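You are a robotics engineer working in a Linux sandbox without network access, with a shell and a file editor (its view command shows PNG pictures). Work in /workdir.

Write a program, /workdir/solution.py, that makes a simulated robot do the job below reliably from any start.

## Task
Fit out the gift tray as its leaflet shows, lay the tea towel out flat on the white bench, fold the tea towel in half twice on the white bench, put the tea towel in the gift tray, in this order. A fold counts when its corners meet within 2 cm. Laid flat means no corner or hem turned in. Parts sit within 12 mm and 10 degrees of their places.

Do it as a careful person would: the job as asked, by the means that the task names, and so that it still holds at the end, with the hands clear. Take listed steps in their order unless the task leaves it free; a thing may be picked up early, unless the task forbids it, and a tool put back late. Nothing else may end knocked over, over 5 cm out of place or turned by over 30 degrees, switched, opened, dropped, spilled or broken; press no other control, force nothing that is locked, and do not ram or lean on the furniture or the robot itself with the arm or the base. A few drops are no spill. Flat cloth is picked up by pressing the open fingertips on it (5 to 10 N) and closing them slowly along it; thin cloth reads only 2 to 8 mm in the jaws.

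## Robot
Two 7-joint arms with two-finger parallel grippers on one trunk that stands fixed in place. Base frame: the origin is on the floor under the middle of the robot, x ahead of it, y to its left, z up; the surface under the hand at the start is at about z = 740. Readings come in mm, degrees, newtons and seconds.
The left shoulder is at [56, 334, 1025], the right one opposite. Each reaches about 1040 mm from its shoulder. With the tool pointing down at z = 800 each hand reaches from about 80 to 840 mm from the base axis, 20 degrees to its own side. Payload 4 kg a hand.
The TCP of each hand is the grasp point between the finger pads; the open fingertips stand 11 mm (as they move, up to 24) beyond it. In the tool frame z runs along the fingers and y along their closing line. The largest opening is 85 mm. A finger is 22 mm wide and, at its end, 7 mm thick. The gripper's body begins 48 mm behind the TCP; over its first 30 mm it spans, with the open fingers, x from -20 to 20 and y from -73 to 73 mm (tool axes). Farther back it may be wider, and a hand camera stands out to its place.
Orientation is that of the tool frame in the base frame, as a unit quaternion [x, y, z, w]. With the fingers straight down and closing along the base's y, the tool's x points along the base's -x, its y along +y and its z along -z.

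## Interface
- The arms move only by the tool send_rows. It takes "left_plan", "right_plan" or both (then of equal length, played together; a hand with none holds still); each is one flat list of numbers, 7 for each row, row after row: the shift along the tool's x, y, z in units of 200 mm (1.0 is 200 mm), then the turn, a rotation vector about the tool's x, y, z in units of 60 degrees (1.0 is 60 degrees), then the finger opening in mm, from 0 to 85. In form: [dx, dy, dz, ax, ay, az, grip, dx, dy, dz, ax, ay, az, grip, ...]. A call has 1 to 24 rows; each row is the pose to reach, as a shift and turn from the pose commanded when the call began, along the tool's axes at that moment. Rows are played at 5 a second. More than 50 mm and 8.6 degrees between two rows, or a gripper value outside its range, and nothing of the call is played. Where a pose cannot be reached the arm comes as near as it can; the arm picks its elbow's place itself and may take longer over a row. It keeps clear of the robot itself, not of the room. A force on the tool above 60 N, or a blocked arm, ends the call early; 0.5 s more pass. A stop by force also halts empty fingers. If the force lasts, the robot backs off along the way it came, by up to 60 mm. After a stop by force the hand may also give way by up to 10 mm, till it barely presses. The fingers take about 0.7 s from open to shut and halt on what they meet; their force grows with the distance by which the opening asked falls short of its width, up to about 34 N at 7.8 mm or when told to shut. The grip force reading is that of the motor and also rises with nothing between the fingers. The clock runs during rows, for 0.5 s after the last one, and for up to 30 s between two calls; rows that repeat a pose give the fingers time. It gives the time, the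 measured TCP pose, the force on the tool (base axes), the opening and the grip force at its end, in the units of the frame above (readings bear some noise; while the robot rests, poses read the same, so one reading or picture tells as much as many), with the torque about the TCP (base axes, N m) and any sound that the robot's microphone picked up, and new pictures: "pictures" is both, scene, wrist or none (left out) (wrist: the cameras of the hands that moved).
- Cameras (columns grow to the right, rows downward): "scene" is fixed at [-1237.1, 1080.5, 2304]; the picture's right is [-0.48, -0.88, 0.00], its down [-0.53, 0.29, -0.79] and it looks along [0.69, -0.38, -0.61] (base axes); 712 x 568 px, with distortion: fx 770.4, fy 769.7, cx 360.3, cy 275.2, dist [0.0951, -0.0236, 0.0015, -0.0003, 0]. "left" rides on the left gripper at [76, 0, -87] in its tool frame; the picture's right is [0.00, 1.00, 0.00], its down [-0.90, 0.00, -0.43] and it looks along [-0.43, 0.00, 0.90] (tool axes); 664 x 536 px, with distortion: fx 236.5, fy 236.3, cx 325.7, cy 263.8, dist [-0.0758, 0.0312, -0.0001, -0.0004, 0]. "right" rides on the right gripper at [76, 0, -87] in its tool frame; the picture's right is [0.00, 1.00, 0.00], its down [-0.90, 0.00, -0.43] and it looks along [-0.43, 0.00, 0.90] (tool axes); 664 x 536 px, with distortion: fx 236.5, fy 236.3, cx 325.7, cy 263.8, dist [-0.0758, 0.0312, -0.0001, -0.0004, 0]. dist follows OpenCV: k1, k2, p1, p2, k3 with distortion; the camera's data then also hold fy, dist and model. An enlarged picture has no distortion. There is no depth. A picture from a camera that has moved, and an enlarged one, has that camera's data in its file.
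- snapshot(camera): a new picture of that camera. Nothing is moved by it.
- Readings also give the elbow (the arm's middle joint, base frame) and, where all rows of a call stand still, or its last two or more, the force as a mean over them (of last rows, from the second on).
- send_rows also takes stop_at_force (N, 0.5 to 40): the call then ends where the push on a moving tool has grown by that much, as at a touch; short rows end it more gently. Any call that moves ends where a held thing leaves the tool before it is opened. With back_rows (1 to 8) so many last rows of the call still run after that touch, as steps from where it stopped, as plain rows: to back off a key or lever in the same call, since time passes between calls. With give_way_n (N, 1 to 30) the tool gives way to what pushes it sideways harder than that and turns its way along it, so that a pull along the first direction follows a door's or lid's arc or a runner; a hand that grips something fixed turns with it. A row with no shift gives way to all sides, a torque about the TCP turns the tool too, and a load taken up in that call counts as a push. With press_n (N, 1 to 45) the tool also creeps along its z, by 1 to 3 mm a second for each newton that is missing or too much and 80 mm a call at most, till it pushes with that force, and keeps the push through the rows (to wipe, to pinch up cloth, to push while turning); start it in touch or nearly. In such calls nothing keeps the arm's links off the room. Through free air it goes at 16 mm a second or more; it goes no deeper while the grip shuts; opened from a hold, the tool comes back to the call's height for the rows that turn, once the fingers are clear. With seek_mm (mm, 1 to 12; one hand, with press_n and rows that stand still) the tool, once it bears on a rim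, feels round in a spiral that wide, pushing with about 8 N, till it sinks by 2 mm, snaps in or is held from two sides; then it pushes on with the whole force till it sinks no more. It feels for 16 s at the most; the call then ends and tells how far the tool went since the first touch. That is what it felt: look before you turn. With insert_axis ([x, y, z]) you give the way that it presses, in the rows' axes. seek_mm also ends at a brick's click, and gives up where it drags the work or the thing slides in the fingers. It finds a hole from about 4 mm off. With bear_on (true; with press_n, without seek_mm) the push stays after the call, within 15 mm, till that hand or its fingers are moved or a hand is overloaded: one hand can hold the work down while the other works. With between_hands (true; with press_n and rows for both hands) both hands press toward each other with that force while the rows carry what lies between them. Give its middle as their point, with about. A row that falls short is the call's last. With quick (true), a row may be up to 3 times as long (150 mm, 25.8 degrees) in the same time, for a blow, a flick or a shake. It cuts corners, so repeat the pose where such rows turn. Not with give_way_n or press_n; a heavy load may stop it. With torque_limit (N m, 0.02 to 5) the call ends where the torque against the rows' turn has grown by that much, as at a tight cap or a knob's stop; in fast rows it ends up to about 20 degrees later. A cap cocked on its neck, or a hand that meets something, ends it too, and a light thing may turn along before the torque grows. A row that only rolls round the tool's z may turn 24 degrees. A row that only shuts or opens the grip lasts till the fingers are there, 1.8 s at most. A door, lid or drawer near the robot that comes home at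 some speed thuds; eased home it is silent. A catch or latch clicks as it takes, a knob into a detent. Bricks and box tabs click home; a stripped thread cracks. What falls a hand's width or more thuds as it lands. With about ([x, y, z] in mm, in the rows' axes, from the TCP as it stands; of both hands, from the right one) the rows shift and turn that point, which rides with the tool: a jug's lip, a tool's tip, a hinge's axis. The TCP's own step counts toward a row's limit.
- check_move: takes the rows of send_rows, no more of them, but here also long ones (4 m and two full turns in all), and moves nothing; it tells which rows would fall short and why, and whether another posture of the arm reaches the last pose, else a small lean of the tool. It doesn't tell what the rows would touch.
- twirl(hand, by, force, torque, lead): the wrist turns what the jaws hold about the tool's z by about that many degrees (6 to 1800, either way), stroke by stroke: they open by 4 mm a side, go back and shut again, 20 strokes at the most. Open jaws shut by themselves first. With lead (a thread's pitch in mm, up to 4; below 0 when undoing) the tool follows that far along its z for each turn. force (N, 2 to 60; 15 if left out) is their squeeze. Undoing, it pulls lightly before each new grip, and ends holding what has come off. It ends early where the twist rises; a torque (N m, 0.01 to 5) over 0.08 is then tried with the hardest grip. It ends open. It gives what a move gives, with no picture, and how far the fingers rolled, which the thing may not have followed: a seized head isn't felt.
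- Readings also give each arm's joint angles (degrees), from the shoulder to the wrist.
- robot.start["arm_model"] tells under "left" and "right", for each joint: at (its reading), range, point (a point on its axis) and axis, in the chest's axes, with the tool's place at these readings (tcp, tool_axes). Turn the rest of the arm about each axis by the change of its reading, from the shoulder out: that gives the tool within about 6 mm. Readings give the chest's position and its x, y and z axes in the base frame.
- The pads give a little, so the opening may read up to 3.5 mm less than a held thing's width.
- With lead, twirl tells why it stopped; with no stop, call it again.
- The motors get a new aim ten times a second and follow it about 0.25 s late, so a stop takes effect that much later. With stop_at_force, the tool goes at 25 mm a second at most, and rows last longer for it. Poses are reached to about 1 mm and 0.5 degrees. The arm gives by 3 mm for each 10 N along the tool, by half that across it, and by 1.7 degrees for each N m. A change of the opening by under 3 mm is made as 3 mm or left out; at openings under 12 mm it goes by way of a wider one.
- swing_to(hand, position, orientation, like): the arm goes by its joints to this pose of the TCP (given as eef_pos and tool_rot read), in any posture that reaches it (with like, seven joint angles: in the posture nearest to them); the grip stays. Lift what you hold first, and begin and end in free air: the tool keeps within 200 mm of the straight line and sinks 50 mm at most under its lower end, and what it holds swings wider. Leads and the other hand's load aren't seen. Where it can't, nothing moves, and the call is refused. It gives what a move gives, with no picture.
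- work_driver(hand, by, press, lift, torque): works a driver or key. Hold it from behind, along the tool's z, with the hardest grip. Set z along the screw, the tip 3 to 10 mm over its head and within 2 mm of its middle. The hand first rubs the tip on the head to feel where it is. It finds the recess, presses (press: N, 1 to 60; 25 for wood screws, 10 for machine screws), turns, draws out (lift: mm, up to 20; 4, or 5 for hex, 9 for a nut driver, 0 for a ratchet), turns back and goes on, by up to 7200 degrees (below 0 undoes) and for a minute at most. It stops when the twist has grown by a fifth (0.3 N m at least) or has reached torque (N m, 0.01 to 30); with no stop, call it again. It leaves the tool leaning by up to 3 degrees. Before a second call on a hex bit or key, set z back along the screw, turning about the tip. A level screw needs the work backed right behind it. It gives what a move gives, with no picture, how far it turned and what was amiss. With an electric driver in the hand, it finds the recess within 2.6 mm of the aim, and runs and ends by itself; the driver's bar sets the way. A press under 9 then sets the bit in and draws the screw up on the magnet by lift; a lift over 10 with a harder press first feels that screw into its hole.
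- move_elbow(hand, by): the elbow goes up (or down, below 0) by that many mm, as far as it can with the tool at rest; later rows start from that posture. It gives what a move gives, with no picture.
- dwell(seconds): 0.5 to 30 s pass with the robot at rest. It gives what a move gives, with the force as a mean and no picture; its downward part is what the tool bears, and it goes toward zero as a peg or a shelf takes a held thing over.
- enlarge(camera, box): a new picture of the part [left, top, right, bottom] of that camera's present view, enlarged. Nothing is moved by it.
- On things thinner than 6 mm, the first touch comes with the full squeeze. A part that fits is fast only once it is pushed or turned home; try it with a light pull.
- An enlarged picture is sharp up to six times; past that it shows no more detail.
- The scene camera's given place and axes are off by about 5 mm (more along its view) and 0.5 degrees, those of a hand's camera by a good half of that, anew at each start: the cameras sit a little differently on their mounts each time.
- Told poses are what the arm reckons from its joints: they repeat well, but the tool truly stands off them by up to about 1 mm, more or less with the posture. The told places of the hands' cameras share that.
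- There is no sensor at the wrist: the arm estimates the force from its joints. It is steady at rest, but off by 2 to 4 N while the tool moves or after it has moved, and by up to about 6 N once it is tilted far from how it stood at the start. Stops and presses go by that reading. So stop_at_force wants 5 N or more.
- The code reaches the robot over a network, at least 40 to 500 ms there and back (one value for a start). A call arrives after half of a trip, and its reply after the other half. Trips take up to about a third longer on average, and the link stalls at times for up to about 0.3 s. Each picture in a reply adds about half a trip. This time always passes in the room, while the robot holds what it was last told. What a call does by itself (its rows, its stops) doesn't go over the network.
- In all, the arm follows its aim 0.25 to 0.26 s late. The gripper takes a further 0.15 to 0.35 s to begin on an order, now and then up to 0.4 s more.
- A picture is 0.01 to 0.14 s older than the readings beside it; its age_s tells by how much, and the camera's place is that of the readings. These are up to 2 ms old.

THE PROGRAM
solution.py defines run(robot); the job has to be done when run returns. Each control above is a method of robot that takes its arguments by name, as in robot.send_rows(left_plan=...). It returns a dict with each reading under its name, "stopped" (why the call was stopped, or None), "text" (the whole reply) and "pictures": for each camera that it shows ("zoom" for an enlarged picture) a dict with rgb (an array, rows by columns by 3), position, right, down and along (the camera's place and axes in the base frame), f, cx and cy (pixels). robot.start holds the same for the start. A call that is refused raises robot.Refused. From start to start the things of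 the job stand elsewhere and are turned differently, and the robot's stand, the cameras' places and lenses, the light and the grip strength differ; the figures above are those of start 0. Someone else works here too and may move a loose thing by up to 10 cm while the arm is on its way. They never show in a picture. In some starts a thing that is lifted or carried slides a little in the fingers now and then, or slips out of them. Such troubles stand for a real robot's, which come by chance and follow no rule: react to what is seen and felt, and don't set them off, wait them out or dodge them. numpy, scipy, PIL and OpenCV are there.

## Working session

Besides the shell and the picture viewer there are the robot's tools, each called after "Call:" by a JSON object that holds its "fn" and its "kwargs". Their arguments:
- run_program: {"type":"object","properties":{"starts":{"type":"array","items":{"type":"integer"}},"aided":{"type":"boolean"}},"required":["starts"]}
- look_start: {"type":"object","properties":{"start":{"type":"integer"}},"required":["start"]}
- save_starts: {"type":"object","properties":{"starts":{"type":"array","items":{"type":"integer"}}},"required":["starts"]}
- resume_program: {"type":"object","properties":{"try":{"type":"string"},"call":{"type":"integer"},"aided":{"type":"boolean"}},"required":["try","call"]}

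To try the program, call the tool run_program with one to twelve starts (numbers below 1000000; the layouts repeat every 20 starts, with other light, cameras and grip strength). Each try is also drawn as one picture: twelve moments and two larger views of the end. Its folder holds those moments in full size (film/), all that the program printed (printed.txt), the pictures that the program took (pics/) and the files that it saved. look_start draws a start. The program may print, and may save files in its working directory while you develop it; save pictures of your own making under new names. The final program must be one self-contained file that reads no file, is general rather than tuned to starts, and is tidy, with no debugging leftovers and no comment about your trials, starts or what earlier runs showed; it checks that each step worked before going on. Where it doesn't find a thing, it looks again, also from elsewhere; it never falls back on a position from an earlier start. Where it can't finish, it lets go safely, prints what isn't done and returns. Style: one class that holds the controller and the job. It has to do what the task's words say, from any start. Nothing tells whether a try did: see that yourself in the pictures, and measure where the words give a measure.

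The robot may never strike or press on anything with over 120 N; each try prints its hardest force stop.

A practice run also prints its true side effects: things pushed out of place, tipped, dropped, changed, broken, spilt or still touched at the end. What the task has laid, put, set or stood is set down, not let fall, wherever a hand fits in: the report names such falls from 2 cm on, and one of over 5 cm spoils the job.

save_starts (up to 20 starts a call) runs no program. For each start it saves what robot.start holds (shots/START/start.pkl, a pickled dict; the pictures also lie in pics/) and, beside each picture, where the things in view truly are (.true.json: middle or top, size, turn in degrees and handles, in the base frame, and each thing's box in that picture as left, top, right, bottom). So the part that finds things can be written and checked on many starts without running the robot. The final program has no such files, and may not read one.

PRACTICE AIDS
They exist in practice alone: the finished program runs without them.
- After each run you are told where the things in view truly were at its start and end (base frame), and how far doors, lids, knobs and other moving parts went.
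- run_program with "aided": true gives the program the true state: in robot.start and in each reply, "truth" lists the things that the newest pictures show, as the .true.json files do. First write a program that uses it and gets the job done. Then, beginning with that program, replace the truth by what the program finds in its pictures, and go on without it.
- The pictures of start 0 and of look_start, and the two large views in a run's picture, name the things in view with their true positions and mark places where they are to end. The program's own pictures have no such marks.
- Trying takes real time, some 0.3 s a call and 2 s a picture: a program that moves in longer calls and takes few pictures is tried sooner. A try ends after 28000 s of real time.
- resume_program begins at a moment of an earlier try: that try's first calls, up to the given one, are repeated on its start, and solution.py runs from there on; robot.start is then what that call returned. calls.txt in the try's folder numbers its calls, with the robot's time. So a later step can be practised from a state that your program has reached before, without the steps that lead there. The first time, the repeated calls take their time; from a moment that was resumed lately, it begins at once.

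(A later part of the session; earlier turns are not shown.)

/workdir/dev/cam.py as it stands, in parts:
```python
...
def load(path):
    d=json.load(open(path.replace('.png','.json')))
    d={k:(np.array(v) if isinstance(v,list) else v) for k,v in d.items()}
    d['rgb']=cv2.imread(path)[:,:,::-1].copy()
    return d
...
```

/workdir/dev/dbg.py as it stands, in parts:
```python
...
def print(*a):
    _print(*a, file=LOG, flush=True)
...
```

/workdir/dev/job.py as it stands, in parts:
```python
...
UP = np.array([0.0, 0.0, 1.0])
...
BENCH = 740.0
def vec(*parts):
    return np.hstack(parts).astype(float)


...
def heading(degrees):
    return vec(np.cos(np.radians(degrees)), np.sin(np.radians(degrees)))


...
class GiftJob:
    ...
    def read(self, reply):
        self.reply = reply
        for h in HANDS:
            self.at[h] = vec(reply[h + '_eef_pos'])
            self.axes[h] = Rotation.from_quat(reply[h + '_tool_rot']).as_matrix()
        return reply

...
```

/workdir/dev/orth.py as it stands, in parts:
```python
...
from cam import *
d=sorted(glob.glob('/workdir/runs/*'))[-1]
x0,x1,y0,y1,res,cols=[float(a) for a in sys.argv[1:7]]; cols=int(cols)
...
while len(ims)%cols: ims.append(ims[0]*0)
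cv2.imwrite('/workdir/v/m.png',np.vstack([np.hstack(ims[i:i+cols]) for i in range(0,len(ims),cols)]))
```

```bash
cd /workdir && for s in 0 1 2 4 5 9 10 12 15 16 18; do echo == $s $(grep -E "^#. [abc] " runs/035_start$s/log.txt | sed 's/.*l \[/[/; s/F.*//' | tr '\n' ' '); grep -E "short" runs/035_start$s/log.txt | grep -v "806\.\]" | cut -c1-130 | head -4; done; grep -h "stopped:" runs/035_start*/log.txt | cut -c1-90 | sed 's/#[0-9]*//; s/row [0-9]*//' | sort | uniq -c; grep -h -m1 "lies on" runs/035_start4/printed.txt runs/035_start4/calls.txt | cut -c1-400; ls runs/035_start0 | head -40 | tr '\n' ' '
```

```text
== 0 [ 479.5 275.8 1089.7] [ 479.5 275.9 1089.6] [ 479.5 275.9 1089.6]
== 1 [ 480.3 275.3 1089.5] [ 480.3 275.4 1089.3] [ 480.3 275.4 1089.3]
== 2 [ 412.8 370.4 1075.7] [ 413.1 369.3 1075.9] [ 413.1 369.3 1075.9]
   #1 short right [ 319. -278. 1071.] for [ 300. -370. 1074.] [32.9, -6.8, 19.3, 107.8, 2.2, 78.8, 98.5] 
   #1 short left [ 413.  370. 1099.] for [ 480.  276. 1113.] [43.7, 53.9, 126.4, 92.0, -47.1, 117.2, -175.1] 
   #4 short left [ 413.  369. 1098.] for [ 404.   60. 1113.] [43.7, 54.1, 126.6, 92.1, -47.2, 117.3, -175.6] 
   #6 short left [ 412.  366. 1097.] for [380.  11. 988.] [44.3, 54.4, 126.9, 92.5, -47.1, 117.3, -175.6] 
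== 4 [ 488.6 320.9 1060.5] [ 488.5 321.3 1060.8] [ 488.5 321.3 1060.7]
   #1 short right [ 385. -284. 1056.] for [ 300. -370. 1074.] [-20.2, 4.7, -30.1, 100.5, 2.2, 75.4, 114.1] 
   #1 short left [ 489.  321. 1084.] for [ 480.  276. 1113.] [44.4, 56.4, 117.7, 81.9, -56.0, 117.4, -175.3] 
   #4 short left [ 488.  321. 1084.] for [ 404.   60. 1113.] [44.8, 56.4, 118.1, 82.5, -56.0, 117.1, -175.4] 
   #6 short left [ 486.  318. 1082.] for [430. -39. 988.] [45.4, 56.6, 118.4, 83.1, -55.9, 117.0, -175.5] 
== 5 [ 480. 276.2 1089.7] [ 479.9 276. 1089.8] [ 479.9 276.1 1089.9]
== 9 [ 466.8 338.2 1079.4] [ 466.8 338.1 1079.5] [ 466.8 338.2 1079.4]
   #1 short right [ 329. -236. 1076.] for [ 300. -370. 1074.] [31.0, -3.6, 11.2, 104.4, 0.6, 79.1, 104.9] 
   #1 short left [ 467.  338. 1103.] for [ 480.  276. 1113.] [44.3, 53.1, 118.8, 82.7, -52.0, 117.5, -175.2] 
   #4 short left [ 466.  338. 1103.] for [ 404.   60. 1113.] [44.8, 53.2, 119.4, 83.3, -52.1, 117.1, -175.4] 
   #6 short left [ 464.  335. 1100.] for [380.  61. 988.] [45.5, 53.6, 119.8, 84.2, -52.1, 117.0, -175.8] 
== 10 [ 431.1 394.3 1071.6] [ 431.1 394.3 1071.6] [ 431.1 394.3 1071.6]
   #1 short right [ 354. -306. 1059.] for [ 300. -370. 1074.] [-13.8, -1.1, -17.7, 105.3, -0.4, 75.5, 107.2] 
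   #1 short left [ 431.  394. 1095.] for [ 480.  276. 1113.] [38.2, 54.6, 123.7, 89.2, -49.8, 117.5, -175.3] 
   #4 short left [ 430.  393. 1095.] for [ 404.   60. 1113.] [38.8, 54.8, 124.3, 89.8, -49.7, 117.3, -175.4] 
   #6 short left [ 427.  385. 1090.] for [380.  11. 988.] [40.1, 55.4, 124.9, 91.1, -49.6, 117.1, -175.5] 
== 12 [ 479.8 276.3 1089.3] [ 479.7 276.4 1089.4] [ 479.7 276.4 1089.4]
== 15 [ 430.8 390.5 1060.2] [ 431.2 389.5 1060.5] [ 431.2 389.5 1060.5]
   #1 short right [ 317. -293. 1063.] for [ 300. -370. 1074.] [19.8, -6.7, 10.4, 109.6, 1.2, 77.1, 101.2] 
   #1 short left [ 431.  390. 1084.] for [ 480.  276. 1113.] [38.6, 56.5, 124.8, 91.5, -50.8, 117.4, -175.2] 
   #4 short left [ 430.  389. 1084.] for [ 404.   60. 1113.] [38.9, 56.6, 125.0, 91.6, -50.7, 117.4, -175.2] 
   #6 short left [ 429.  386. 1082.] for [480.  61. 988.] [39.4, 56.9, 125.2, 92.1, -50.7, 117.3, -175.3] 
== 16 [ 490.2 366.8 1051.1] [ 490.2 367.3 1051.2] [ 490.2 367.3 1051.2]
   #1 short right [ 372. -280. 1047.] for [ 300. -370. 1074.] [-3.6, 2.2, -12.7, 104.3, 0.4, 73.3, 108.0] 
   #1 short left [ 490.  367. 1075.] for [ 480.  276. 1113.] [37.9, 57.9, 118.1, 82.8, -57.3, 117.5, -175.6] 
   #4 short left [ 489.  367. 1075.] for [ 404.   60. 1113.] [37.9, 57.8, 118.0, 83.0, -57.0, 117.4, -175.4] 
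   #6 short left [ 487.  364. 1073.] for [430.  11. 988.] [38.8, 58.0, 118.7, 84.4, -57.3, 116.9, -175.5] 
== 18 [ 480. 275.7 1090. ] [ 479.9 275.8 1089.7] [ 479.9 275.9 1089.8]
      6     stopped: stopped in  (left hand): the force on the tool changed by as much as 
      1     stopped: stopped in  (left hand): the held thing left the tool; the commanded
      1     stopped: stopped in  (left hand): the held thing left the tool; the commanded 
calls.txt cap001_find.pkl cap002_tray.pkl cap003_tray.pkl cap004_tray.pkl cap005_heap.pkl cap006_parts.pkl cap007_div.pkl cap008_divnear.pkl cap009_divover.pkl cap010_parts.pkl cap011_box.pkl cap012_boxnear.pkl cap013_boxover.pkl cap014_parts.pkl cap015_box.pkl cap016_boxnear.pkl cap017_boxover.pkl cap018_parts.pkl cap019_box.pkl cap020_boxnear.pkl cap021_boxover.pkl cap022_done.pkl film film.png log.txt pics printed.txt solution.py 
```

```bash
cd /workdir && cat > dev/caps.py <<'EOF'
import pickle, glob, cv2, numpy as np
def cap(f):
    d = pickle.load(open(f, 'rb')); p = d['pic']
    p['rgb'] = cv2.imdecode(p['rgb'], cv2.IMREAD_COLOR)
    d['file'] = f
    return d
def caps(pattern): return [cap(f) for f in sorted(glob.glob('/workdir/runs/' + pattern))]
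def sheet(ims, cols, w, out='/workdir/v/m.png', labels=None):
    h = int(max(w * im.shape[0] / im.shape[1] for im in ims)); tiles = []
    for i, im in enumerate(ims):
        if im.dtype != np.uint8: im = np.clip(im, 0, 255).astype(np.uint8)
        if im.ndim == 2: im = np.dstack([im] * 3)
        t = np.zeros((h, w, 3), np.uint8); r = cv2.resize(im[..., ::-1], (w, int(w * im.shape[0] / im.shape[1])), interpolation=cv2.INTER_AREA); t[:r.shape[0]] = r
        if labels: cv2.putText(t, str(labels[i]), (3, 13), 0, 0.45, (0, 0, 255), 1)
        tiles.append(t)
    while len(tiles) % cols: tiles.append(tiles[0] * 0)
    cv2.imwrite(out, np.vstack([np.hstack(tiles[i:i + cols]) for i in range(0, len(tiles), cols)]))
def name(d): return d['file'].split('/')[-2].replace('_start', 's') + '/' + d['file'].split('/')[-1][3:-4]
EOF
cd dev; python3 -c "
from caps import *
D=caps('035_start9/cap*')
D=[d for d in D if d['tag'] in ('find','tray','heap','parts','div','divnear','divover','box','boxnear','boxover','done')]
D=[D[i] for i in (0,2,4,5,6,7,8,10,11,12,14,len(D)-1)]
print([(d['tag'],d['pic']['rgb'].shape,round(d['pic']['f'])) for d in D], D[0]['pic'].keys(), D[1]['pic'].keys())
sheet([d['pic']['rgb'] for d in D],4,400,labels=[name(d) for d in D])"
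```

```text
[('find', (536, 664, 3), 236), ('tray', (536, 664, 3), 418), ('heap', (536, 664, 3), 418), ('parts', (536, 664, 3), 236), ('div', (536, 664, 3), 418), ('divnear', (536, 664, 3), 236), ('divover', (536, 664, 3), 236), ('box', (536, 664, 3), 449), ('boxnear', (536, 664, 3), 236), ('boxover', (536, 664, 3), 236), ('box', (536, 664, 3), 449), ('done', (536, 664, 3), 418)] dict_keys(['position', 'right', 'down', 'along', 'f', 'cx', 'cy', 'fy', 'dist', 'model', 'age_s', 'rgb']) dict_keys(['position', 'right', 'down', 'along', 'f', 'cx', 'cy', 'age_s', 'rgb'])
```

View /workdir/v/m.png

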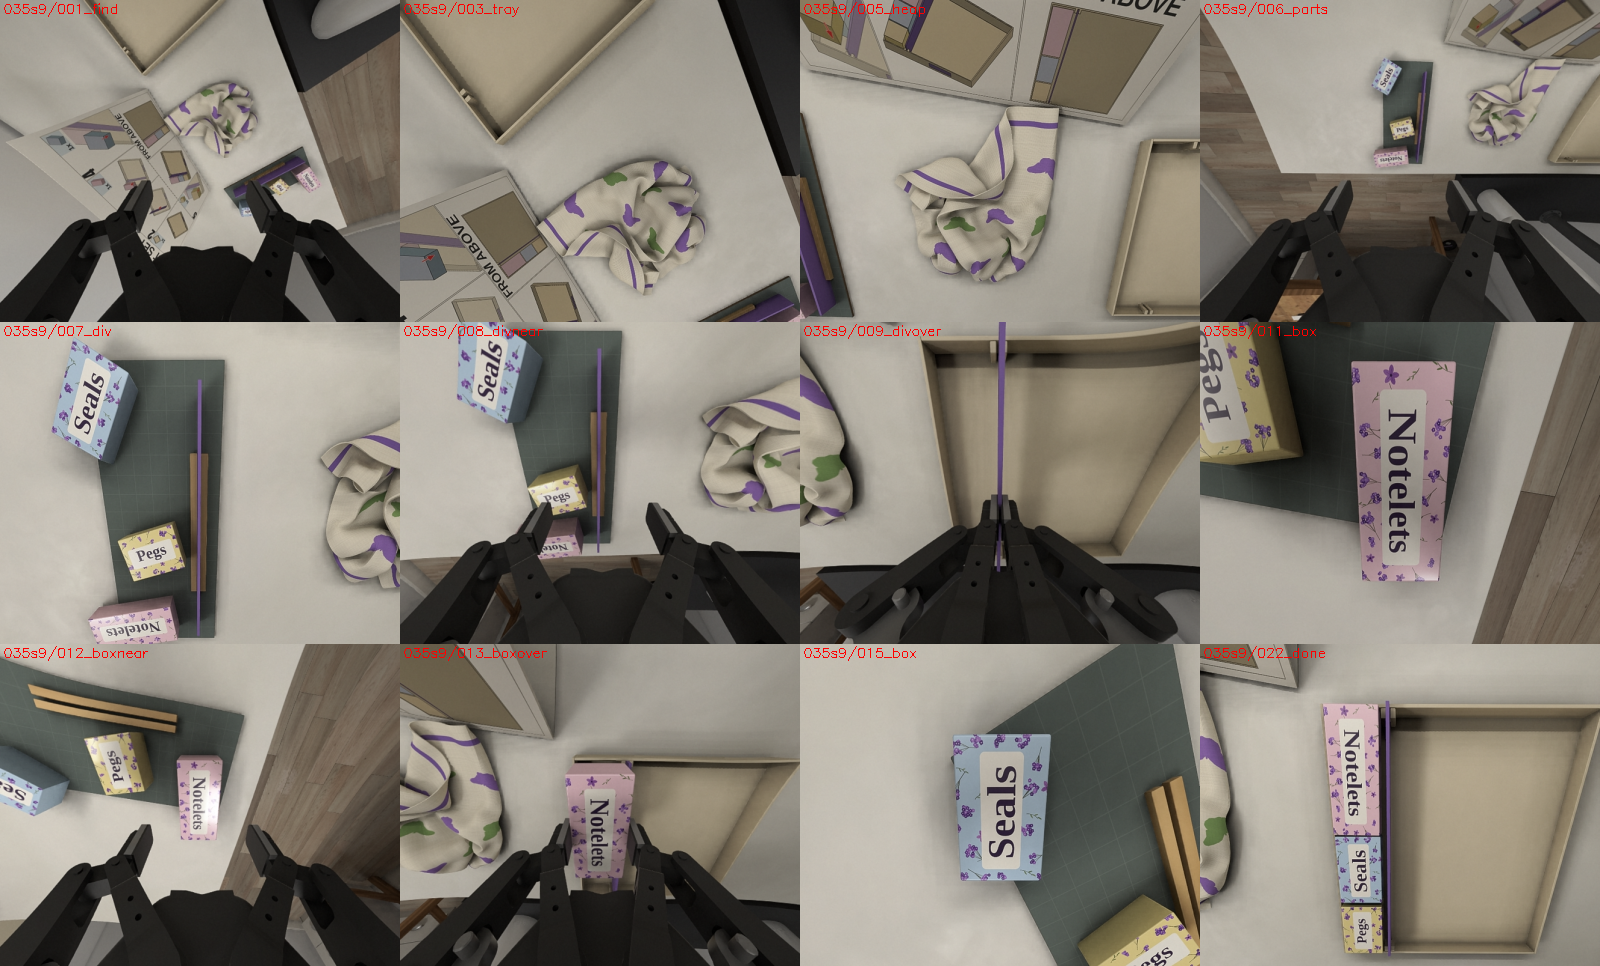

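```bash
cd /workdir/dev && cat > vis.py <<'EOF'
import numpy as np, cv2
def project(pic, P):
    P = np.asarray(P, float) - pic['position']
    z = np.maximum(P @ pic['along'], 1e-3); x = P @ pic['right'] / z; y = P @ pic['down'] / z
    if 'dist' in pic:
        k1, k2, p1, p2, k3 = pic['dist']; r2 = x * x + y * y; s = 1 + k1 * r2 + k2 * r2 ** 2 + k3 * r2 ** 3
        x, y = x * s + 2 * p1 * x * y + p2 * (r2 + 2 * x * x), y * s + p1 * (r2 + 2 * y * y) + 2 * p2 * x * y
    return np.stack([pic['f'] * x + pic['cx'], pic.get('fy', pic['f']) * y + pic['cy']], -1)
def sample(pic, P):
    uv = project(pic, P).astype(np.float32)
    if uv.ndim == 2: uv = uv[None]
    return cv2.remap(pic['rgb'].astype(np.float32), uv[..., 0], uv[..., 1], cv2.INTER_LINEAR)
def grid(x0, x1, y0, y1, z, res):
    X, Y = np.meshgrid(np.arange(x1, x0, -res), np.arange(y1, y0, -res), indexing='ij')
    return np.stack([X, Y, np.full(X.shape, float(z))], -1)
def chroma(c):
    l = np.log(c + 4.0)
    return np.stack([l[..., 0] - l[..., 2], l[..., 1] - (l[..., 0] + l[..., 2]) / 2, l.mean(-1)], -1)
EOF
python3 -c "
from caps import *; from vis import *
np.set_printoptions(precision=2,suppress=True,linewidth=200)
for s in (0,1,2,4,5,7,9,10,12,15,16,18):
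    d=caps(f'035_start{s}/cap*parts*')[0]; p=d['pic']; T=d['truth']; e=caps(f'035_start{s}/cap*done*')[0]; h=caps(f'035_start{s}/cap*heap*')[0]
    tx,ty=T['gift tray']['centre'][:2]
    def med(p,P): return np.median(chroma(sample(p,P)).reshape(-1,3),0)
    def top(n,p=p,T=T):
        t=T[n]; a=np.radians(t['yaw']); u=np.array([np.cos(a),np.sin(a),0]); v=np.array([-u[1],u[0],0]); c=np.array([*t['centre'][:2],t['centre'][2]+21])
        if 'div' in n: return med(p,[c+v*l for l in np.linspace(-100,100,30)])
        return med(p,[c+u*w*s+v*l*t['size'][1] for s in(-1,1) for w in(18,20,22) for l in np.linspace(-.4,.4,20)])
    b=med(p,grid(tx-50,tx+150,ty+880,ty+950,740,3)); be=med(e['pic'],grid(tx-100,tx+100,ty-200,ty-160,740,3))
    bh=med(h['pic'],grid(tx-100,tx+50,ty+150,ty+190,740,3)); tc=h['truth']['tea towel']['centre']
    dv=caps(f'035_start{s}/cap*_div.pkl')[0]['pic']
    print(s,'bench',b,be,bh,'tray',med(e['pic'],grid(tx-90,tx+90,ty-90,ty+20,744,3))-be,'towel',med(h['pic'],grid(tc[0]-50,tc[0]+50,tc[1]-50,tc[1]+50,760,2))-bh)
    print('    ',*[(top(n)-b) for n in ('pink notelet box','blue seal box','yellow peg box')], 'div',top('purple card divider',dv)-b)
"
```

```text
0 bench [0.07 0.   5.25] [0.1  0.01 4.84] [0.1  0.01 5.2 ] tray [0.13 0.02 0.22] towel [ 0.06  0.01 -0.09]
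     [ 0.04 -0.13 -0.04] [-0.22 -0.02 -0.09] [ 0.24  0.05 -0.08] div [ 0.4   0.03 -0.69]
1 bench [0.1  0.01 5.21] [0.12 0.02 4.7 ] [0.13 0.02 5.07] tray [0.13 0.02 0.27] towel [ 0.06  0.01 -0.06]
     [ 0.03 -0.11  0.01] [-0.22 -0.03 -0.06] [ 0.22  0.05 -0.06] div [-0.1  -0.26 -0.68]
2 bench [0.1  0.02 5.29] [0.14 0.02 4.88] [0.14 0.02 5.12] tray [0.13 0.02 0.17] towel [ 0.06  0.01 -0.11]
     [ 0.04 -0.12 -0.05] [-0.22 -0.02 -0.1 ] [ 0.26  0.07 -0.12] div [ 0.3  -0.02 -1.15]
4 bench [0.02 0.02 5.46] [0.04 0.02 5.1 ] [0.06 0.03 5.28] tray [0.14 0.02 0.05] towel [ 0.06  0.01 -0.1 ]
     [ 0.01 -0.09 -0.04] [-0.16 -0.   -0.23] [ 0.22  0.07 -0.17] div [-0.09 -0.28 -0.97]
5 bench [0.16 0.03 5.28] [0.19 0.04 4.8 ] [0.18 0.04 5.05] tray [0.14 0.03 0.17] towel [0.06 0.01 0.  ]
     [ 0.03 -0.13 -0.06] [-0.25 -0.03 -0.08] [ 0.27  0.07 -0.11] div [ 0.1  -0.18 -1.16]
7 bench [0.16 0.01 5.32] [0.19 0.01 4.79] [0.19 0.01 5.14] tray [0.14 0.03 0.22] towel [ 0.06  0.01 -0.02]
     [ 0.01 -0.1   0.03] [-0.24 -0.02 -0.13] [ 0.26  0.06 -0.11] div [-0.29 -0.34 -0.64]
9 bench [0.08 0.01 5.19] [0.1  0.02 4.93] [0.11 0.02 5.07] tray [0.14 0.02 0.13] towel [ 0.06  0.01 -0.12]
     [ 0.03 -0.11 -0.07] [-0.23 -0.02 -0.09] [ 0.25  0.06 -0.11] div [ 0.29 -0.01 -0.7 ]
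10 bench [0.12 0.01 5.27] [0.14 0.01 4.89] [0.15 0.01 5.13] tray [0.14 0.03 0.11] towel [ 0.06  0.01 -0.1 ]
     [ 0.01 -0.1  -0.02] [-0.24 -0.02 -0.11] [ 0.26  0.07 -0.12] div [-0.27 -0.35 -0.44]
12 bench [ 0.09 -0.    5.49] [0.13 0.   5.13] [0.13 0.01 5.37] tray [0.13 0.02 0.19] towel [ 0.06  0.01 -0.03]
     [-0.01 -0.08 -0.03] [-0.2  -0.01 -0.04] [-0.07  0.01  0.05] div [-0.22 -0.32 -0.63]
15 bench [ 0.15 -0.    5.24] [0.16 0.   4.89] [0.17 0.01 5.15] tray [0.14 0.03 0.14] towel [ 0.06  0.01 -0.08]
     [ 0.   -0.08  0.04] [-0.24 -0.01 -0.05] [ 0.27  0.07 -0.07] div [-0.29 -0.36 -0.41]
16 bench [0.09 0.01 5.24] [0.12 0.02 4.79] [0.12 0.02 5.13] tray [0.14 0.03 0.19] towel [ 0.06  0.01 -0.1 ]
     [ 0.04 -0.13 -0.1 ] [-0.23 -0.02 -0.13] [ 0.25  0.06 -0.12] div [ 0.3  -0.02 -0.58]
18 bench [0.04 0.03 5.43] [0.07 0.04 5.02] [0.08 0.04 5.16] tray [0.13 0.02 0.1 ] towel [ 0.06  0.01 -0.06]
     [ 0.04 -0.11 -0.09] [-0.22 -0.01 -0.05] [ 0.25  0.06 -0.08] div [ 0.14 -0.17 -1.19]
```

```bash
cd /workdir/dev && python3 -c "
from caps import *; from vis import *
ims=[];lab=[]
N=['pink notelet box','blue seal box','yellow peg box']
for s in (0,1,2,4,5,7,9,10,12,15,16,18):
    for d,n in zip(caps(f'035_start{s}/cap*_box.pkl'),N):
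        c=d['truth'][n]['centre']
        ims.append(sample(d['pic'],grid(c[0]-75,c[0]+75,c[1]-75,c[1]+75,788,0.8))); lab.append(s)
    d=caps(f'035_start{s}/cap*_parts.pkl')[0]; c=d['truth']['gift parts board']['centre']
    ims.append(sample(d['pic'],grid(c[0]-220,c[0]+220,c[1]-200,c[1]+240,788,2))); lab.append(s)
sheet(ims,12,135,labels=lab)"
```

```text
(no output)
```

View /workdir/v/m.png

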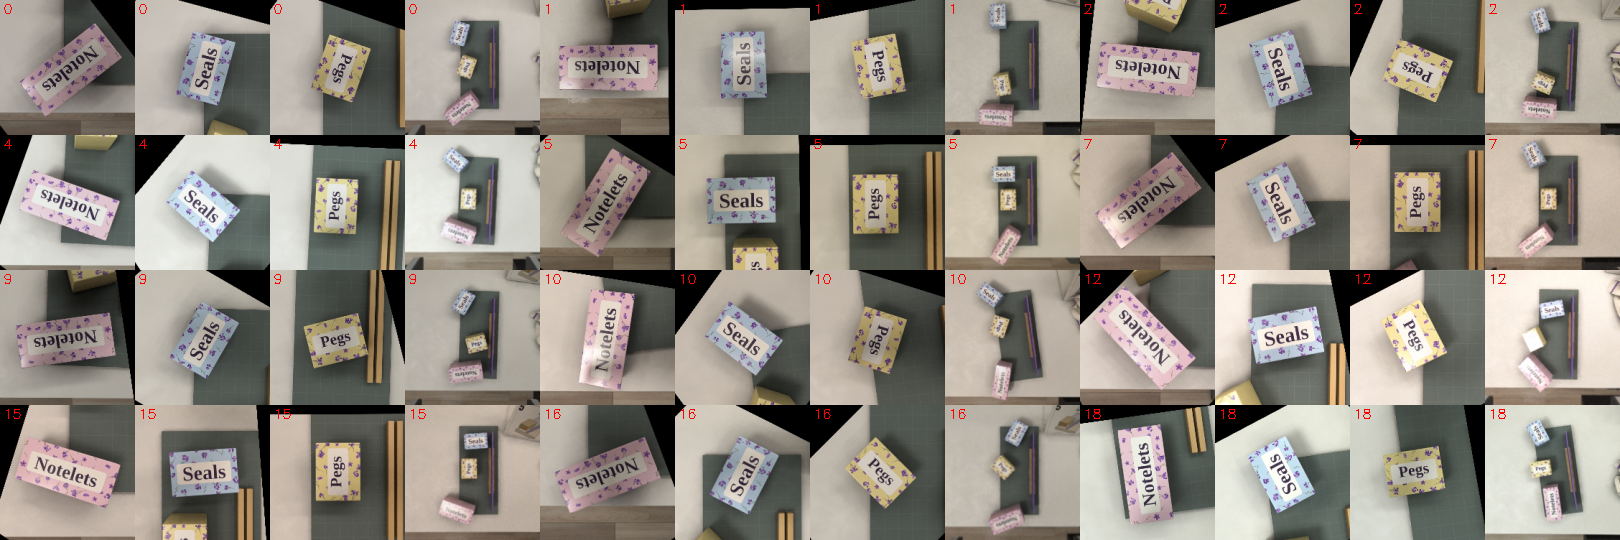

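```bash
cd /workdir/dev && cat > vis.py <<'EOF'
import numpy as np, cv2
from scipy import ndimage
from scipy.optimize import least_squares
from scipy.spatial.transform import Rotation
from job import vec, unit, heading, bearing, BENCH, UP

RIM = 770.0
TRAY = 270.0
HUE = {'bench': (0.0, 0.0), 'tray': (0.135, 0.025), 'pink': (0.03, -0.11), 'blue': (-0.22, -0.02),
       'yellow': (0.25, 0.06), 'purple': (-0.28, -0.34)}


def lift(points, z):
    points = np.asarray(points, float)
    return np.concatenate([points, np.full(points.shape[:-1] + (1,), float(z))], -1)


def project(pic, points):
    rays = np.asarray(points, float) - pic['position']
    depth = np.maximum(rays @ pic['along'], 1e-3)
    x, y = rays @ pic['right'] / depth, rays @ pic['down'] / depth
    if 'dist' in pic:
        k1, k2, p1, p2, k3 = pic['dist']
        r2 = np.minimum(x * x + y * y, 4.0)
        scale = 1 + k1 * r2 + k2 * r2 ** 2 + k3 * r2 ** 3
        x, y = (x * scale + 2 * p1 * x * y + p2 * (r2 + 2 * x * x), y * scale + p1 * (r2 + 2 * y * y) + 2 * p2 * x * y)
    return np.stack([pic['f'] * x + pic['cx'], pic.get('fy', pic['f']) * y + pic['cy']], -1)


def tints(pic, points, z):
    """Warmth, greenness and lightness (log ratios to the bench) at a 2-D array of places; nan where unseen."""
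    uv = project(pic, lift(points, z)).astype(np.float32)
    rgb = cv2.remap(pic['rgb'].astype(np.float32), uv[..., 0], uv[..., 1], cv2.INTER_LINEAR)
    red, green, blue = np.moveaxis(np.log(rgb + 4), -1, 0)
    tint = np.stack([red - blue, green - (red + blue) / 2, (red + green + blue) / 3], -1) - pic.get('white', 0)
    rows, cols = pic['rgb'].shape[:2]
    free = 292 if 'dist' in pic else rows - 1
    tint[(uv[..., 0] < 0) | (uv[..., 0] > cols - 1) | (uv[..., 1] < 0) | (uv[..., 1] > free)] = np.nan
    return tint.astype(np.float32)


def raster(centre, half, step):
    """Places on a grid round centre, x along the rows and y along the columns."""
    half = np.broadcast_to(half, 2)
    return np.stack(np.meshgrid(*[c + np.arange(-h, h + 1e-6, step) for c, h in zip(centre, half)], indexing='ij'), -1)


def whiten(pic):
    """Takes the commonest bright colour of a wide view as that of the bench."""
    pic['white'] = 0
    tint = tints(pic, raster(pic['position'][:2], 450, 4), BENCH)
    tint = cv2.blur(tint, (3, 3)).reshape(-1, 3)
    tint = tint[np.isfinite(tint[:, 0])]
    tint = tint[tint[:, 2] > np.percentile(tint[:, 2], 35)]
    white = np.median(tint, 0)
    for radius in (0.06, 0.04, 0.025, 0.025):
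        white = np.median(tint[np.linalg.norm(tint[:, :2] - white[:2], axis=1) < radius], 0)
    pic['white'] = white
    return white


def likeness(tint, name, spread):
    near = np.linalg.norm(tint[..., :2] - np.float32(HUE[name]), axis=-1) / spread
    return np.nan_to_num(np.exp(-near ** 2) * (tint[..., 2] > -1.4))


def best_rectangle(score, places, size, angles, rim, gap=0.0):
    """The rectangle whose rim has the most score inside and the least outside: (contrast, centre, angle)."""
    step = places[1, 0, 0] - places[0, 0, 0]
    half = step * np.ceil((np.hypot(*size) / 2 + rim + gap) / step)
    around = raster((0, 0), half, step)
    best = (-1.0, None, None)
    for angle in angles:
        out = np.maximum(np.abs(around @ heading(angle)) - size[0] / 2, np.abs(around @ heading(angle + 90)) - size[1] / 2)
        inner, outer = (out <= 0) & (out > -rim), (out > gap) & (out <= gap + rim)
        kernel = inner / inner.sum() - outer / outer.sum()
        match = cv2.filter2D(score.astype(np.float32), -1, kernel.astype(np.float32), borderType=cv2.BORDER_CONSTANT)
        index = np.unravel_index(np.argmax(match), match.shape)
        if match[index] > best[0]:
            best = (float(match[index]), places[index], float(angle))
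    return best


def outline(pic, centre, angle, size, z, span, weights, pieces):
    """Points where the colour changes most across the sides of a rectangle, with the side each lies on."""
    found = []
    across = np.arange(-span - 2, span + 2.01, 0.25)
    for side in range(4):
        out, along = heading(angle + 90 * side), heading(angle + 90 * side + 90)
        middle = centre + out * size[side % 2] / 2
        cuts = np.linspace(-1, 1, pieces + 1) * (size[1 - side % 2] / 2 - span - 2)
        for a, b in zip(cuts, cuts[1:]):
            places = middle + np.linspace(a, b, 40)[:, None, None] * along + across[None, :, None] * out
            slope = ndimage.gaussian_filter1d(np.median(tints(pic, places, z), 0), 3, axis=0, order=1)[8:-8]
            if np.isfinite(slope).all():
                change = weights(slope)
                found.append((*(middle + (a + b) / 2 * along + across[8 + np.argmax(change)] * out), side))
    return np.array(found).reshape(-1, 3)


def misfit(points, centre, angle, size):
    sides = points[:, 2].astype(int)
    out = np.array([heading(angle + 90 * side) for side in range(4)])[sides]
    return ((points[:, :2] - centre) * out).sum(1) - np.asarray(size)[sides % 2] / 2


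def corrected(pic, fix):
    """The picture with its camera shifted (mm) and turned (degrees) along its own axes."""
    frame = np.column_stack([pic['right'], pic['down'], pic['along']])
    turned = frame @ Rotation.from_rotvec(fix[3:], degrees=True).as_matrix()
    return dict(pic, position=pic['position'] + frame @ fix[:3], right=turned[:, 0], down=turned[:, 1], along=turned[:, 2])


def tray_outline(pic, centre, angle, span):
    return outline(pic, centre, angle, (TRAY, TRAY), RIM, span, lambda slope: -slope[:, 0], 6)


def fit_tray(pic, centre, angle):
    for span in (14, 4):
        points = tray_outline(pic, centre, angle, span)
        fit = least_squares(lambda x: misfit(points, x[:2], x[2], (x[3], x[3])), vec(centre, angle, TRAY), loss='cauchy')
        centre, angle = fit.x[:2], fit.x[2]
    return centre, angle, points[np.abs(fit.fun) < 1.5]


def calibrate(pics, centre, angle):
    rays = []
    for pic in pics:
        centre, angle, points = fit_tray(pic, centre, angle)
        frame = np.column_stack([pic['right'], pic['down'], pic['along']])
        rays.append(((lift(points[:, :2], RIM) - pic['position']) @ frame, points[:, 2:]))

    def errors(x):
        parts = [x[:3] / 6, x[3:6] / 0.6]
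        for pic, (local, sides) in zip(pics, rays):
            true = corrected(pic, x[:6])
            way = local @ np.array([true['right'], true['down'], true['along']])
            hits = true['position'] + way * (RIM - true['position'][2]) / way[:, 2:]
            parts.append(misfit(np.hstack([hits[:, :2], sides]), x[6:8], x[8], (TRAY, TRAY)))
        return np.concatenate(parts)
    fit = least_squares(errors, vec(np.zeros(6), centre, angle), loss='soft_l1')
    return fit.x[:6], fit.x[6:8], fit.x[8], np.std(fit.fun[6:]), len(fit.fun) - 6
EOF
cat > t1.py <<'EOF'
from caps import *; from vis import *
np.set_printoptions(precision=2,suppress=True,linewidth=200)
for s in (0,1,5,12,18):
    d=caps(f'035_start{s}/cap*find*')[0]; p=d['pic']; w=whiten(p)
    P=raster((430,-50),(300,400),4); T=tints(p,P,760)
    c,ctr,a=best_rectangle(likeness(cv2.blur(T,(3,3)),'tray',0.06),P,(270,270),range(-20,21,4),30,8)
    pics=[dict(x['pic'],white=w) for x in caps(f'035_start{s}/cap*tray*')]
    print(s,w,round(c,2),ctr,a,d['truth']['gift tray']['centre'],[(fit_tray(q,ctr,a)[0],round(fit_tray(q,ctr,a)[1],2)) for q in pics])
    r=calibrate(pics,ctr,a); print('   ',*r)
    e=caps(f'035_start{s}/cap*done*')[0]; f=fit_tray(corrected(dict(e['pic'],white=w),r[0]),ctr,a); print('    end',f[0],round(f[1],2),len(f[2]),e['truth']['gift tray']['centre'])
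EOF
python3 t1.py
```

```text
Traceback (most recent call last):
  File "/workdir/dev/t1.py", line 4, in <module>
    d=caps(f'035_start{s}/cap*find*')[0]; p=d['pic']; w=whiten(p)
                                                        ~~~~~~^^^
  File "/workdir/dev/vis.py", line 54, in whiten
    tint = tint[tint[:, 2] > np.percentile(tint[:, 2], 35)]
                             ~~~~~~~~~~~~~^^^^^^^^^^^^^^^^
IndexError: index -1 is out of bounds for axis 0 with size 0
```

```bash
cd /workdir/dev && sed -i 's/cv2.blur(tint, (3, 3))/cv2.GaussianBlur(tint, (3, 3), 0)/' vis.py && sed -i 's/cv2.blur(T,(3,3))/cv2.GaussianBlur(T,(3,3),0)/' t1.py && python3 t1.py
```

```text
0 [0.09 0.01 5.27] 0.5 [426. -90.] 0.0 [430.0, -80.0, 755.0] [(array([424.05, -82.26]), np.float64(0.02)), (array([429.94, -84.3 ]), np.float64(0.05)), (array([432.22, -78.65]), np.float64(-0.01))]
    [-2.31  2.58 -4.73 -0.14 -0.25 -0.11] [428.1  -80.42] 0.032000409996457375 0.17048888963663103 72
    end [429.04 -85.12] -1.96 11 [430.0, -83.0, 755.0]
1 [0.11 0.02 5.1 ] 0.42 [ 370. -122.] 0.0 [380.0, -130.0, 755.0] [(array([ 378.97, -131.42]), np.float64(0.27)), (array([ 378.82, -133.66]), np.float64(0.23)), (array([ 380.83, -131.93]), np.float64(0.17))]
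    [-0.28  1.63 -0.62  0.29 -0.13 -0.16] [ 379.47 -131.84] 0.2856866616311848 0.8587052125316025 59
    end [ 379.84 -133.19] 0.52 18 [381.0, -131.0, 755.0]
5 [0.17 0.03 5.16] 0.4 [466. -90.] 0.0 [480.0, -80.0, 755.0] [(array([480.34, -79.87]), np.float64(-0.16)), (array([475.08, -79.58]), np.float64(-0.13)), (array([474.54, -84.34]), np.float64(-0.14))]
    [ 2.49 -1.61  0.34  0.13  0.03  0.03] [477.34 -82.19] -0.11892405797396034 0.20272858484576908 63
    end [479.34 -81.95] 0.46 20 [482.0, -81.0, 755.0]
12 [0.11 0.   5.4 ] 0.53 [ 418. -122.] 0.0 [430.0, -130.0, 755.0] [(array([ 430.69, -134.43]), np.float64(-0.24)), (array([ 430.07, -130.71]), np.float64(-0.26)), (array([ 425.05, -129.46]), np.float64(-0.36))]
    [ 2.25  2.8  -0.14 -0.11 -0.03 -0.03] [ 428.95 -130.99] -0.22155455807921 0.18003961328742882 55
    end [ 427.02 -131.51] 0.11 18 [430.0, -131.0, 755.0]
18 [0.06 0.03 5.27] 0.48 [ 374. -134.] 0.0 [380.0, -130.0, 755.0] [(array([ 380.88, -129.89]), np.float64(-0.38)), (array([ 377.47, -130.44]), np.float64(-0.4)), (array([ 377.53, -133.41]), np.float64(-0.37))]
    [ 1.94  0.42 -7.59 -0.13 -0.04 -0.07] [ 379.73 -131.86] -0.3292502694727972 1.0997336024401159 68
    end [ 378.3  -129.81] -0.26 18 [380.0, -129.0, 755.0]
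```

```bash
cd /workdir/dev && cat > t2.py <<'EOF'
from caps import *; from vis import *
np.set_printoptions(precision=2,suppress=True,linewidth=250)
ims=[]
for s in (0,5,18):
    d=caps(f'035_start{s}/cap*find*')[0]; p=d['pic']; w=whiten(p)
    q=dict(caps(f'035_start{s}/cap*tray*')[1]['pic'],white=w); c=vec(d['truth']['gift tray']['centre'][:2])
    for side in range(4):
        out,al=heading(90*side),heading(90*side+90); ac=np.arange(-20,15,0.1)
        P=c+out*135+np.linspace(-60,40,100)[:,None,None]*al+ac[None,:,None]*out
        t=tints(q,P,770); m=np.median(t,0)
        uv=project(q,lift(P,770)).astype(np.float32); im=cv2.remap(q['rgb'],uv[...,0],uv[...,1],1)
        g=np.full((150,350,3),255,np.uint8)
        for k,(col,sc,o) in enumerate((((255,0,0),400,130),((0,0,0),0,0),((0,0,255),90,40))):
            if sc: cv2.polylines(g,[np.int32(np.c_[np.arange(350),o-sc*np.nan_to_num(m[:,k])])],False,col)
        g[:,200]=0
        ims.append(np.vstack([im[:60],g]))
sheet(ims,4,350)
EOF
python3 t2.py
```

```text
(no output)
```

View /workdir/v/m.png

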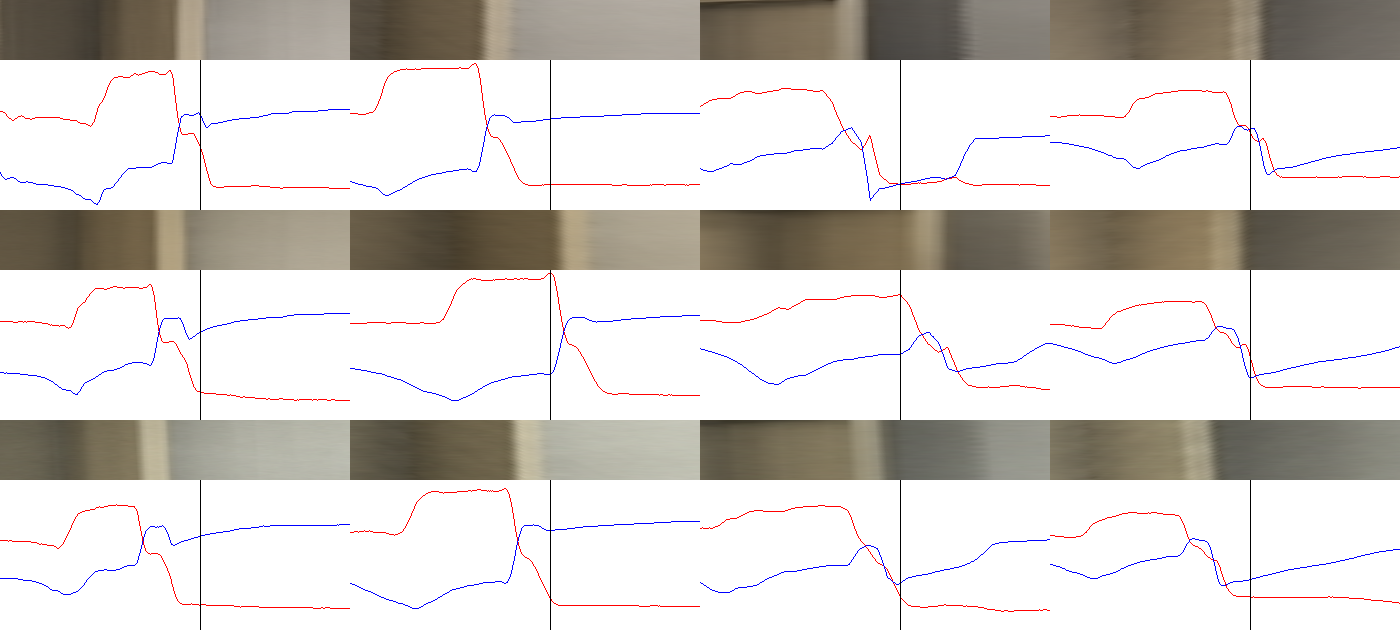

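```bash
cd /workdir/dev && python3 - <<'EOF'
s=open('vis.py').read()
s=s.replace("TRAY = 270.0","TRAY = 264.0").replace("lambda slope: -slope[:, 0], 6)","lambda slope: -slope[:, 0] * slope[:, 2].clip(0), 6)")
s=s.replace("for span in (14, 4):","for span in (20, 8, 3):")
open('vis.py','w').write(s)
EOF
python3 t1.py | cut -c1-230 | sed 's/np.float64//g; s/array//g'
```

```text
0 [0.09 0.01 5.27] 0.5 [426. -90.] 0.0 [430.0, -80.0, 755.0] [(([426. , -80.7]), (0.03)), (([431.99, -82.49]), (0.04)), (([434.17, -76.63]), (0.07))]
    [-2.71  1.52 -2.4  -0.21 -0.19 -0.09] [430.06 -78.59] 0.06030080388864968 0.1754957526975646 72
    end [432.1  -87.12] -0.99 15 [430.0, -83.0, 755.0]
1 [0.11 0.02 5.1 ] 0.42 [ 370. -122.] 0.0 [380.0, -130.0, 755.0] [(([ 378.86, -129.51]), (0.18)), (([ 380.48, -131.7 ]), (0.22)), (([ 382.69, -130.03]), (0.15))]
    [-0.91  0.62  2.28  0.25 -0.14 -0.07] [ 380.77 -129.79] 0.20625498617450794 0.1204837869652161 72
    end [ 381.36 -130.46] 0.49 18 [381.0, -131.0, 755.0]
5 [0.17 0.03 5.16] 0.4 [466. -90.] 0.0 [480.0, -80.0, 755.0] [(([482.17, -78.05]), (-0.11)), (([477.15, -77.5 ]), (-0.11)), (([476.49, -82.18]), (-0.1))]
    [ 2.27 -2.44  2.52  0.09  0.07  0.04] [479.29 -80.15] -0.11114412115812396 0.1151159128793542 72
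    end [474.83 -94.17] -7.83 9 [482.0, -81.0, 755.0]
12 [0.11 0.   5.4 ] 0.53 [ 418. -122.] 0.0 [430.0, -130.0, 755.0] [(([ 430.98, -134.4 ]), (-0.21)), (([ 432.27, -128.76]), (-0.22)), (([ 427.14, -127.6 ]), (-0.23))]
    [ 2.15  0.81  6.25 -0.08 -0.02 -0.02] [ 428.98 -130.93] -0.19347199257033543 0.1530021627987208 72
    end [ 429.19 -132.03] -0.1 18 [430.0, -131.0, 755.0]
18 [0.06 0.03 5.27] 0.48 [ 374. -134.] 0.0 [380.0, -130.0, 755.0] [(([ 382.06, -128.13]), (-0.35)), (([ 379.33, -128.49]), (-0.39)), (([ 379.27, -131.41]), (-0.38))]
    [ 1.98 -1.25 -5.61 -0.22 -0.08 -0.05] [ 380.74 -129.82] -0.34539016343485135 0.1413071157136709 72
    end [ 380.54 -127.36] -0.27 22 [380.0, -129.0, 755.0]
```

```bash
cd /workdir/dev && cat >> vis.py <<'EOF'


BOXES = {'pink': 110.0, 'blue': 75.0, 'yellow': 65.0}
BOX_TOP = 787.0


def spot_box(pic, colour, centre, half, step):
    places = raster(centre, half, step)
    tint = cv2.GaussianBlur(tints(pic, places, BOX_TOP), (3, 3), 0)
    score = likeness(tint, colour, 0.09) * (tint[..., 2] > -0.6)
    return best_rectangle(score, places, (BOXES[colour], 50), range(0, 180, 6), 10, 2)


def fit_box(pic, centre, angle, size):
    for span in (7, 3):
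        points = outline(pic, centre, angle, size, BOX_TOP, span, lambda slope: np.linalg.norm(slope * (4, 6, 1), axis=1), 4)
        fit = least_squares(lambda x: misfit(points, x[:2], x[2], x[3:]), vec(centre, angle, size), loss='cauchy', f_scale=0.5)
        centre, angle, size = fit.x[:2], fit.x[2], fit.x[3:]
    return centre, angle, size, np.sum(np.abs(fit.fun) < 1) / 16


def spot_divider(pic, centre, half, step):
    places = raster(centre, half, step)
    tint = tints(pic, places, 780)
    score = np.nan_to_num(np.clip((-tint[..., 1] - 0.14) / 0.1, 0, 1))
    return best_rectangle(score, places, (255, 8), range(-40, 41, 2), 10, 10)


def fit_divider(pic, centre, angle):
    along, across = heading(angle), heading(angle + 90)
    s, t = np.arange(-165, 165, 0.5), np.arange(-25, 25.1, 0.25)
    tint = tints(pic, centre + s[:, None, None] * along + t[None, :, None] * across, BOX_TOP)
    purple = np.nan_to_num((-tint[..., 1] > 0.17) & (tint[..., 0] < 0.05)).astype(np.uint8)
    count, labels, stats, _ = cv2.connectedComponentsWithStats(cv2.morphologyEx(purple, cv2.MORPH_CLOSE, np.ones((9, 1))))
    blob = labels == 1 + np.argmax(stats[1:, cv2.CC_STAT_HEIGHT])
    rows = np.flatnonzero(blob.any(1))
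    middles = (blob[rows] @ t) / blob[rows].sum(1)
    fit = least_squares(lambda x: x[0] + x[1] * s[rows] - middles, (0, 0), loss='cauchy', f_scale=0.5).x
    mid = (s[rows[0]] + s[rows[-1]]) / 2
    return centre + mid * along + (fit[0] + fit[1] * mid) * across, angle + np.degrees(fit[1]), s[rows[-1]] - s[rows[0]], np.median(blob[rows].sum(1)) / 4
EOF
cat > t3.py <<'EOF'
from caps import *; from vis import *
np.set_printoptions(precision=1,suppress=True,linewidth=250)
N={'pink':'pink notelet box','blue':'blue seal box','yellow':'yellow peg box'}
def ang(a): return round((a+90)%180-90,1)
for s in (0,1,2,4,5,7,9,10,12,15,16,18):
    ov=caps(f'035_start{s}/cap*parts*'); w=whiten(ov[0]['pic']); fix=np.zeros(6)
    tx,ty=ov[0]['truth']['gift tray']['centre'][:2]
    if s in (0,1,5,12,18): fix=calibrate([dict(x['pic'],white=w) for x in caps(f'035_start{s}/cap*tray*')],vec(tx,ty),0)[0]
    out=[]
    t=ov[0]['truth']['purple card divider']; q=corrected(ov[0]['pic'],fix)
    c,ctr,a=spot_divider(q,(tx+40,ty+680),(260,250),3)
    q=corrected(dict(caps(f'035_start{s}/cap*_div.pkl')[0]['pic'],white=w),fix); f=fit_divider(q,ctr,a)
    print(s,'div',round(c,2),ctr-t['centre'][:2],ang(a-t['yaw']-90),'fine',f[0]-t['centre'][:2],ang(f[1]-t['yaw']-90),f[2:][0],f[3])
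    for o,d,(col,n) in zip(ov[1:],caps(f'035_start{s}/cap*_box.pkl'),N.items()):
        t=d['truth'][n]; q=corrected(dict(o['pic'],white=w),fix)
        c,ctr,a=spot_box(q,col,(tx+40,ty+680),(260,250),3)
        q=corrected(dict(d['pic'],white=w),fix)
        c2,ctr2,a2=spot_box(q,col,ctr,100,2); f=fit_box(q,ctr2,a2,(BOXES[col],50))
        out.append('%.2f %s|%.2f %s %s %s %.1f'%(c,(ctr-t['centre'][:2]).round(),c2,f[0]-t['centre'][:2],ang(f[1]-t['yaw']-90),f[2]-(BOXES[col],50),f[3]))
    print('   ',' || '.join(out))
EOF
python3 t3.py
```

```text
0 div 0.97 [0. 1.] 0.0 fine [-1.2  0.1] 0.1 263.5 4.0
    0.48 [ 3. -3.]|0.51 [-0.8 -0.4] -0.1 [0.4 0.3] 1.0 || 0.69 [ 0. -1.]|0.59 [-0.9 -0.2] -0.2 [-0.   0.1] 0.9 || 0.51 [ 0. -2.]|0.27 [-0.8 -0.5] 0.0 [0.4 0.3] 0.9
1 div 0.98 [3. 1.] 0.0 fine [ 0.2 -0.1] 0.2 263.5 4.0
    0.36 [3. 0.]|0.53 [1.4 0.1] -0.3 [-0.8  0.3] 0.9 || 0.72 [-2.  0.]|0.61 [2.3 0.4] -0.2 [-1.4 -0.3] 0.9 || 0.47 [3. 1.]|0.33 [ 0.3 -0. ] 0.0 [0.4 0.3] 0.9
2 div 0.92 [10.  3.] 0.0 fine [-2.   2.9] -0.5 265.0 4.0
    0.66 [-2.  4.]|0.53 [-2.4 -0.4] -0.1 [1.4 0.7] 1.0 || 0.67 [-1.  4.]|0.57 [-1.5  2.1] -0.2 [0.7 0.6] 0.9 || 0.54 [-1.  3.]|0.34 [-3.7 -1.4] -0.0 [-1.7  1.2] 0.8
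4 div 0.85 [6. 4.] 1.0 fine [-3.3  1.9] 0.1 254.5 4.0
    0.49 [0. 3.]|0.54 [117.6 336.1] 0.4 [711.8  -2.6] 0.8 || 0.67 [-6.  2.]|0.50 [-3.9 -0.2] 0.2 [-5.2 -3.1] 0.9 || 0.52 [-1.  3.]|0.30 [-3.7  1.7] -0.1 [-3.2 -2.2] 0.9
5 div 0.81 [ 3. -1.] -1.0 fine [-0.2 -0.3] -0.3 263.5 4.25
    0.52 [3. 1.]|0.52 [ 0.  -0.3] -0.4 [0.2 0.2] 1.0 || 0.73 [ 1. -1.]|0.59 [0.1 0. ] 0.3 [-0.2  0.2] 0.9 || 0.62 [1. 0.]|0.27 [-1.6 -0.2] -0.5 [-2.7  0.5] 0.8
7 div 0.97 [3. 1.] 0.0 fine [-0.5  0.7] 0.0 268.0 4.25
    0.51 [-1.  5.]|0.41 [ 2. -0.] 0.4 [2.4 1.6] 1.0 || 0.70 [-2.  1.]|0.61 [-0.4  2.4] -0.2 [1.2 0.7] 0.9 || 0.61 [0. 2.]|0.31 [0.5 0.2] 0.2 [2.3 2.1] 0.9
9 div 0.97 [-2.  0.] 0.0 fine [-0.1 -2.9] 0.2 258.0 4.25
    0.62 [ 4. -2.]|0.47 [-3.2  2.4] -0.0 [-3.1 -1.2] 1.0 || 0.70 [ 0. -3.]|0.57 [-2.9 -1.8] 0.1 [-2.4 -1.5] 0.9 || 0.52 [1. 0.]|0.26 [-3.   0.6] 0.2 [ 1.4 -1.2] 0.8
10 div 0.99 [-1.  1.] 0.0 fine [-2.2 -1.3] -0.0 261.0 4.0
    0.55 [8. 2.]|0.47 [-4.6  1.8] 1.6 [ 3.5 -1.4] 0.8 || 0.68 [-2.  0.]|0.58 [-0.8 -0.8] -0.5 [-1.7 -0.9] 0.9 || 0.53 [-2.  1.]|0.25 [ 0.2 -1. ] -0.5 [-6.7 -0.4] 0.8
12 div 0.86 [ 3. -1.] 1.0 fine [-0.5 -1. ] 0.3 263.0 4.0
    0.29 [-19.   1.]|0.59 [-22.7 -20.5] -1.9 [-59.9   0.5] 0.9 || 0.74 [ 0. -2.]|0.64 [-0.4 -0.7] -0.4 [0.2 0.4] 0.9 || 0.22 [ 249. -310.]|0.00 [ 149. -410.] -27.0 [0. 0.] 0.0
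15 div 0.93 [3. 1.] 0.0 fine [ 1.5 -0.3] 0.2 263.0 4.25
    0.34 [5. 0.]|0.58 [-13.7 -46.3] -1.4 [-98.7   1.6] 0.9 || 0.77 [ 3. -1.]|0.60 [ 0.1 -1.6] 0.4 [0.  0.4] 0.9 || 0.59 [3. 2.]|0.34 [ 1.  -0.4] 0.2 [0.5 0.7] 0.9
16 div 0.98 [ 0. -2.] 0.0 fine [-2.2 -3. ] 0.1 262.5 4.5
    0.50 [12. -3.]|0.48 [-2.9  0.3] 0.5 [-0.4 -0.1] 1.0 || 0.71 [ 0. -4.]|0.62 [-2.8 -1.7] -0.0 [-0.2 -0.1] 0.9 || 0.53 [ 0. -4.]|0.34 [-0.3 -3.3] 0.1 [-0.1  0.3] 0.9
18 div 0.83 [-2.  1.] 0.0 fine [1.1 0.8] 0.1 263.0 4.0
    0.73 [0. 3.]|0.60 [0.7 1.1] 0.1 [0.  0.5] 0.9 || 0.71 [2. 1.]|0.61 [1.1 1.2] 0.0 [0.2 0.2] 0.9 || 0.55 [3. 2.]|0.29 [-0.1  0.8] -0.7 [0.1 0.3] 0.9
```

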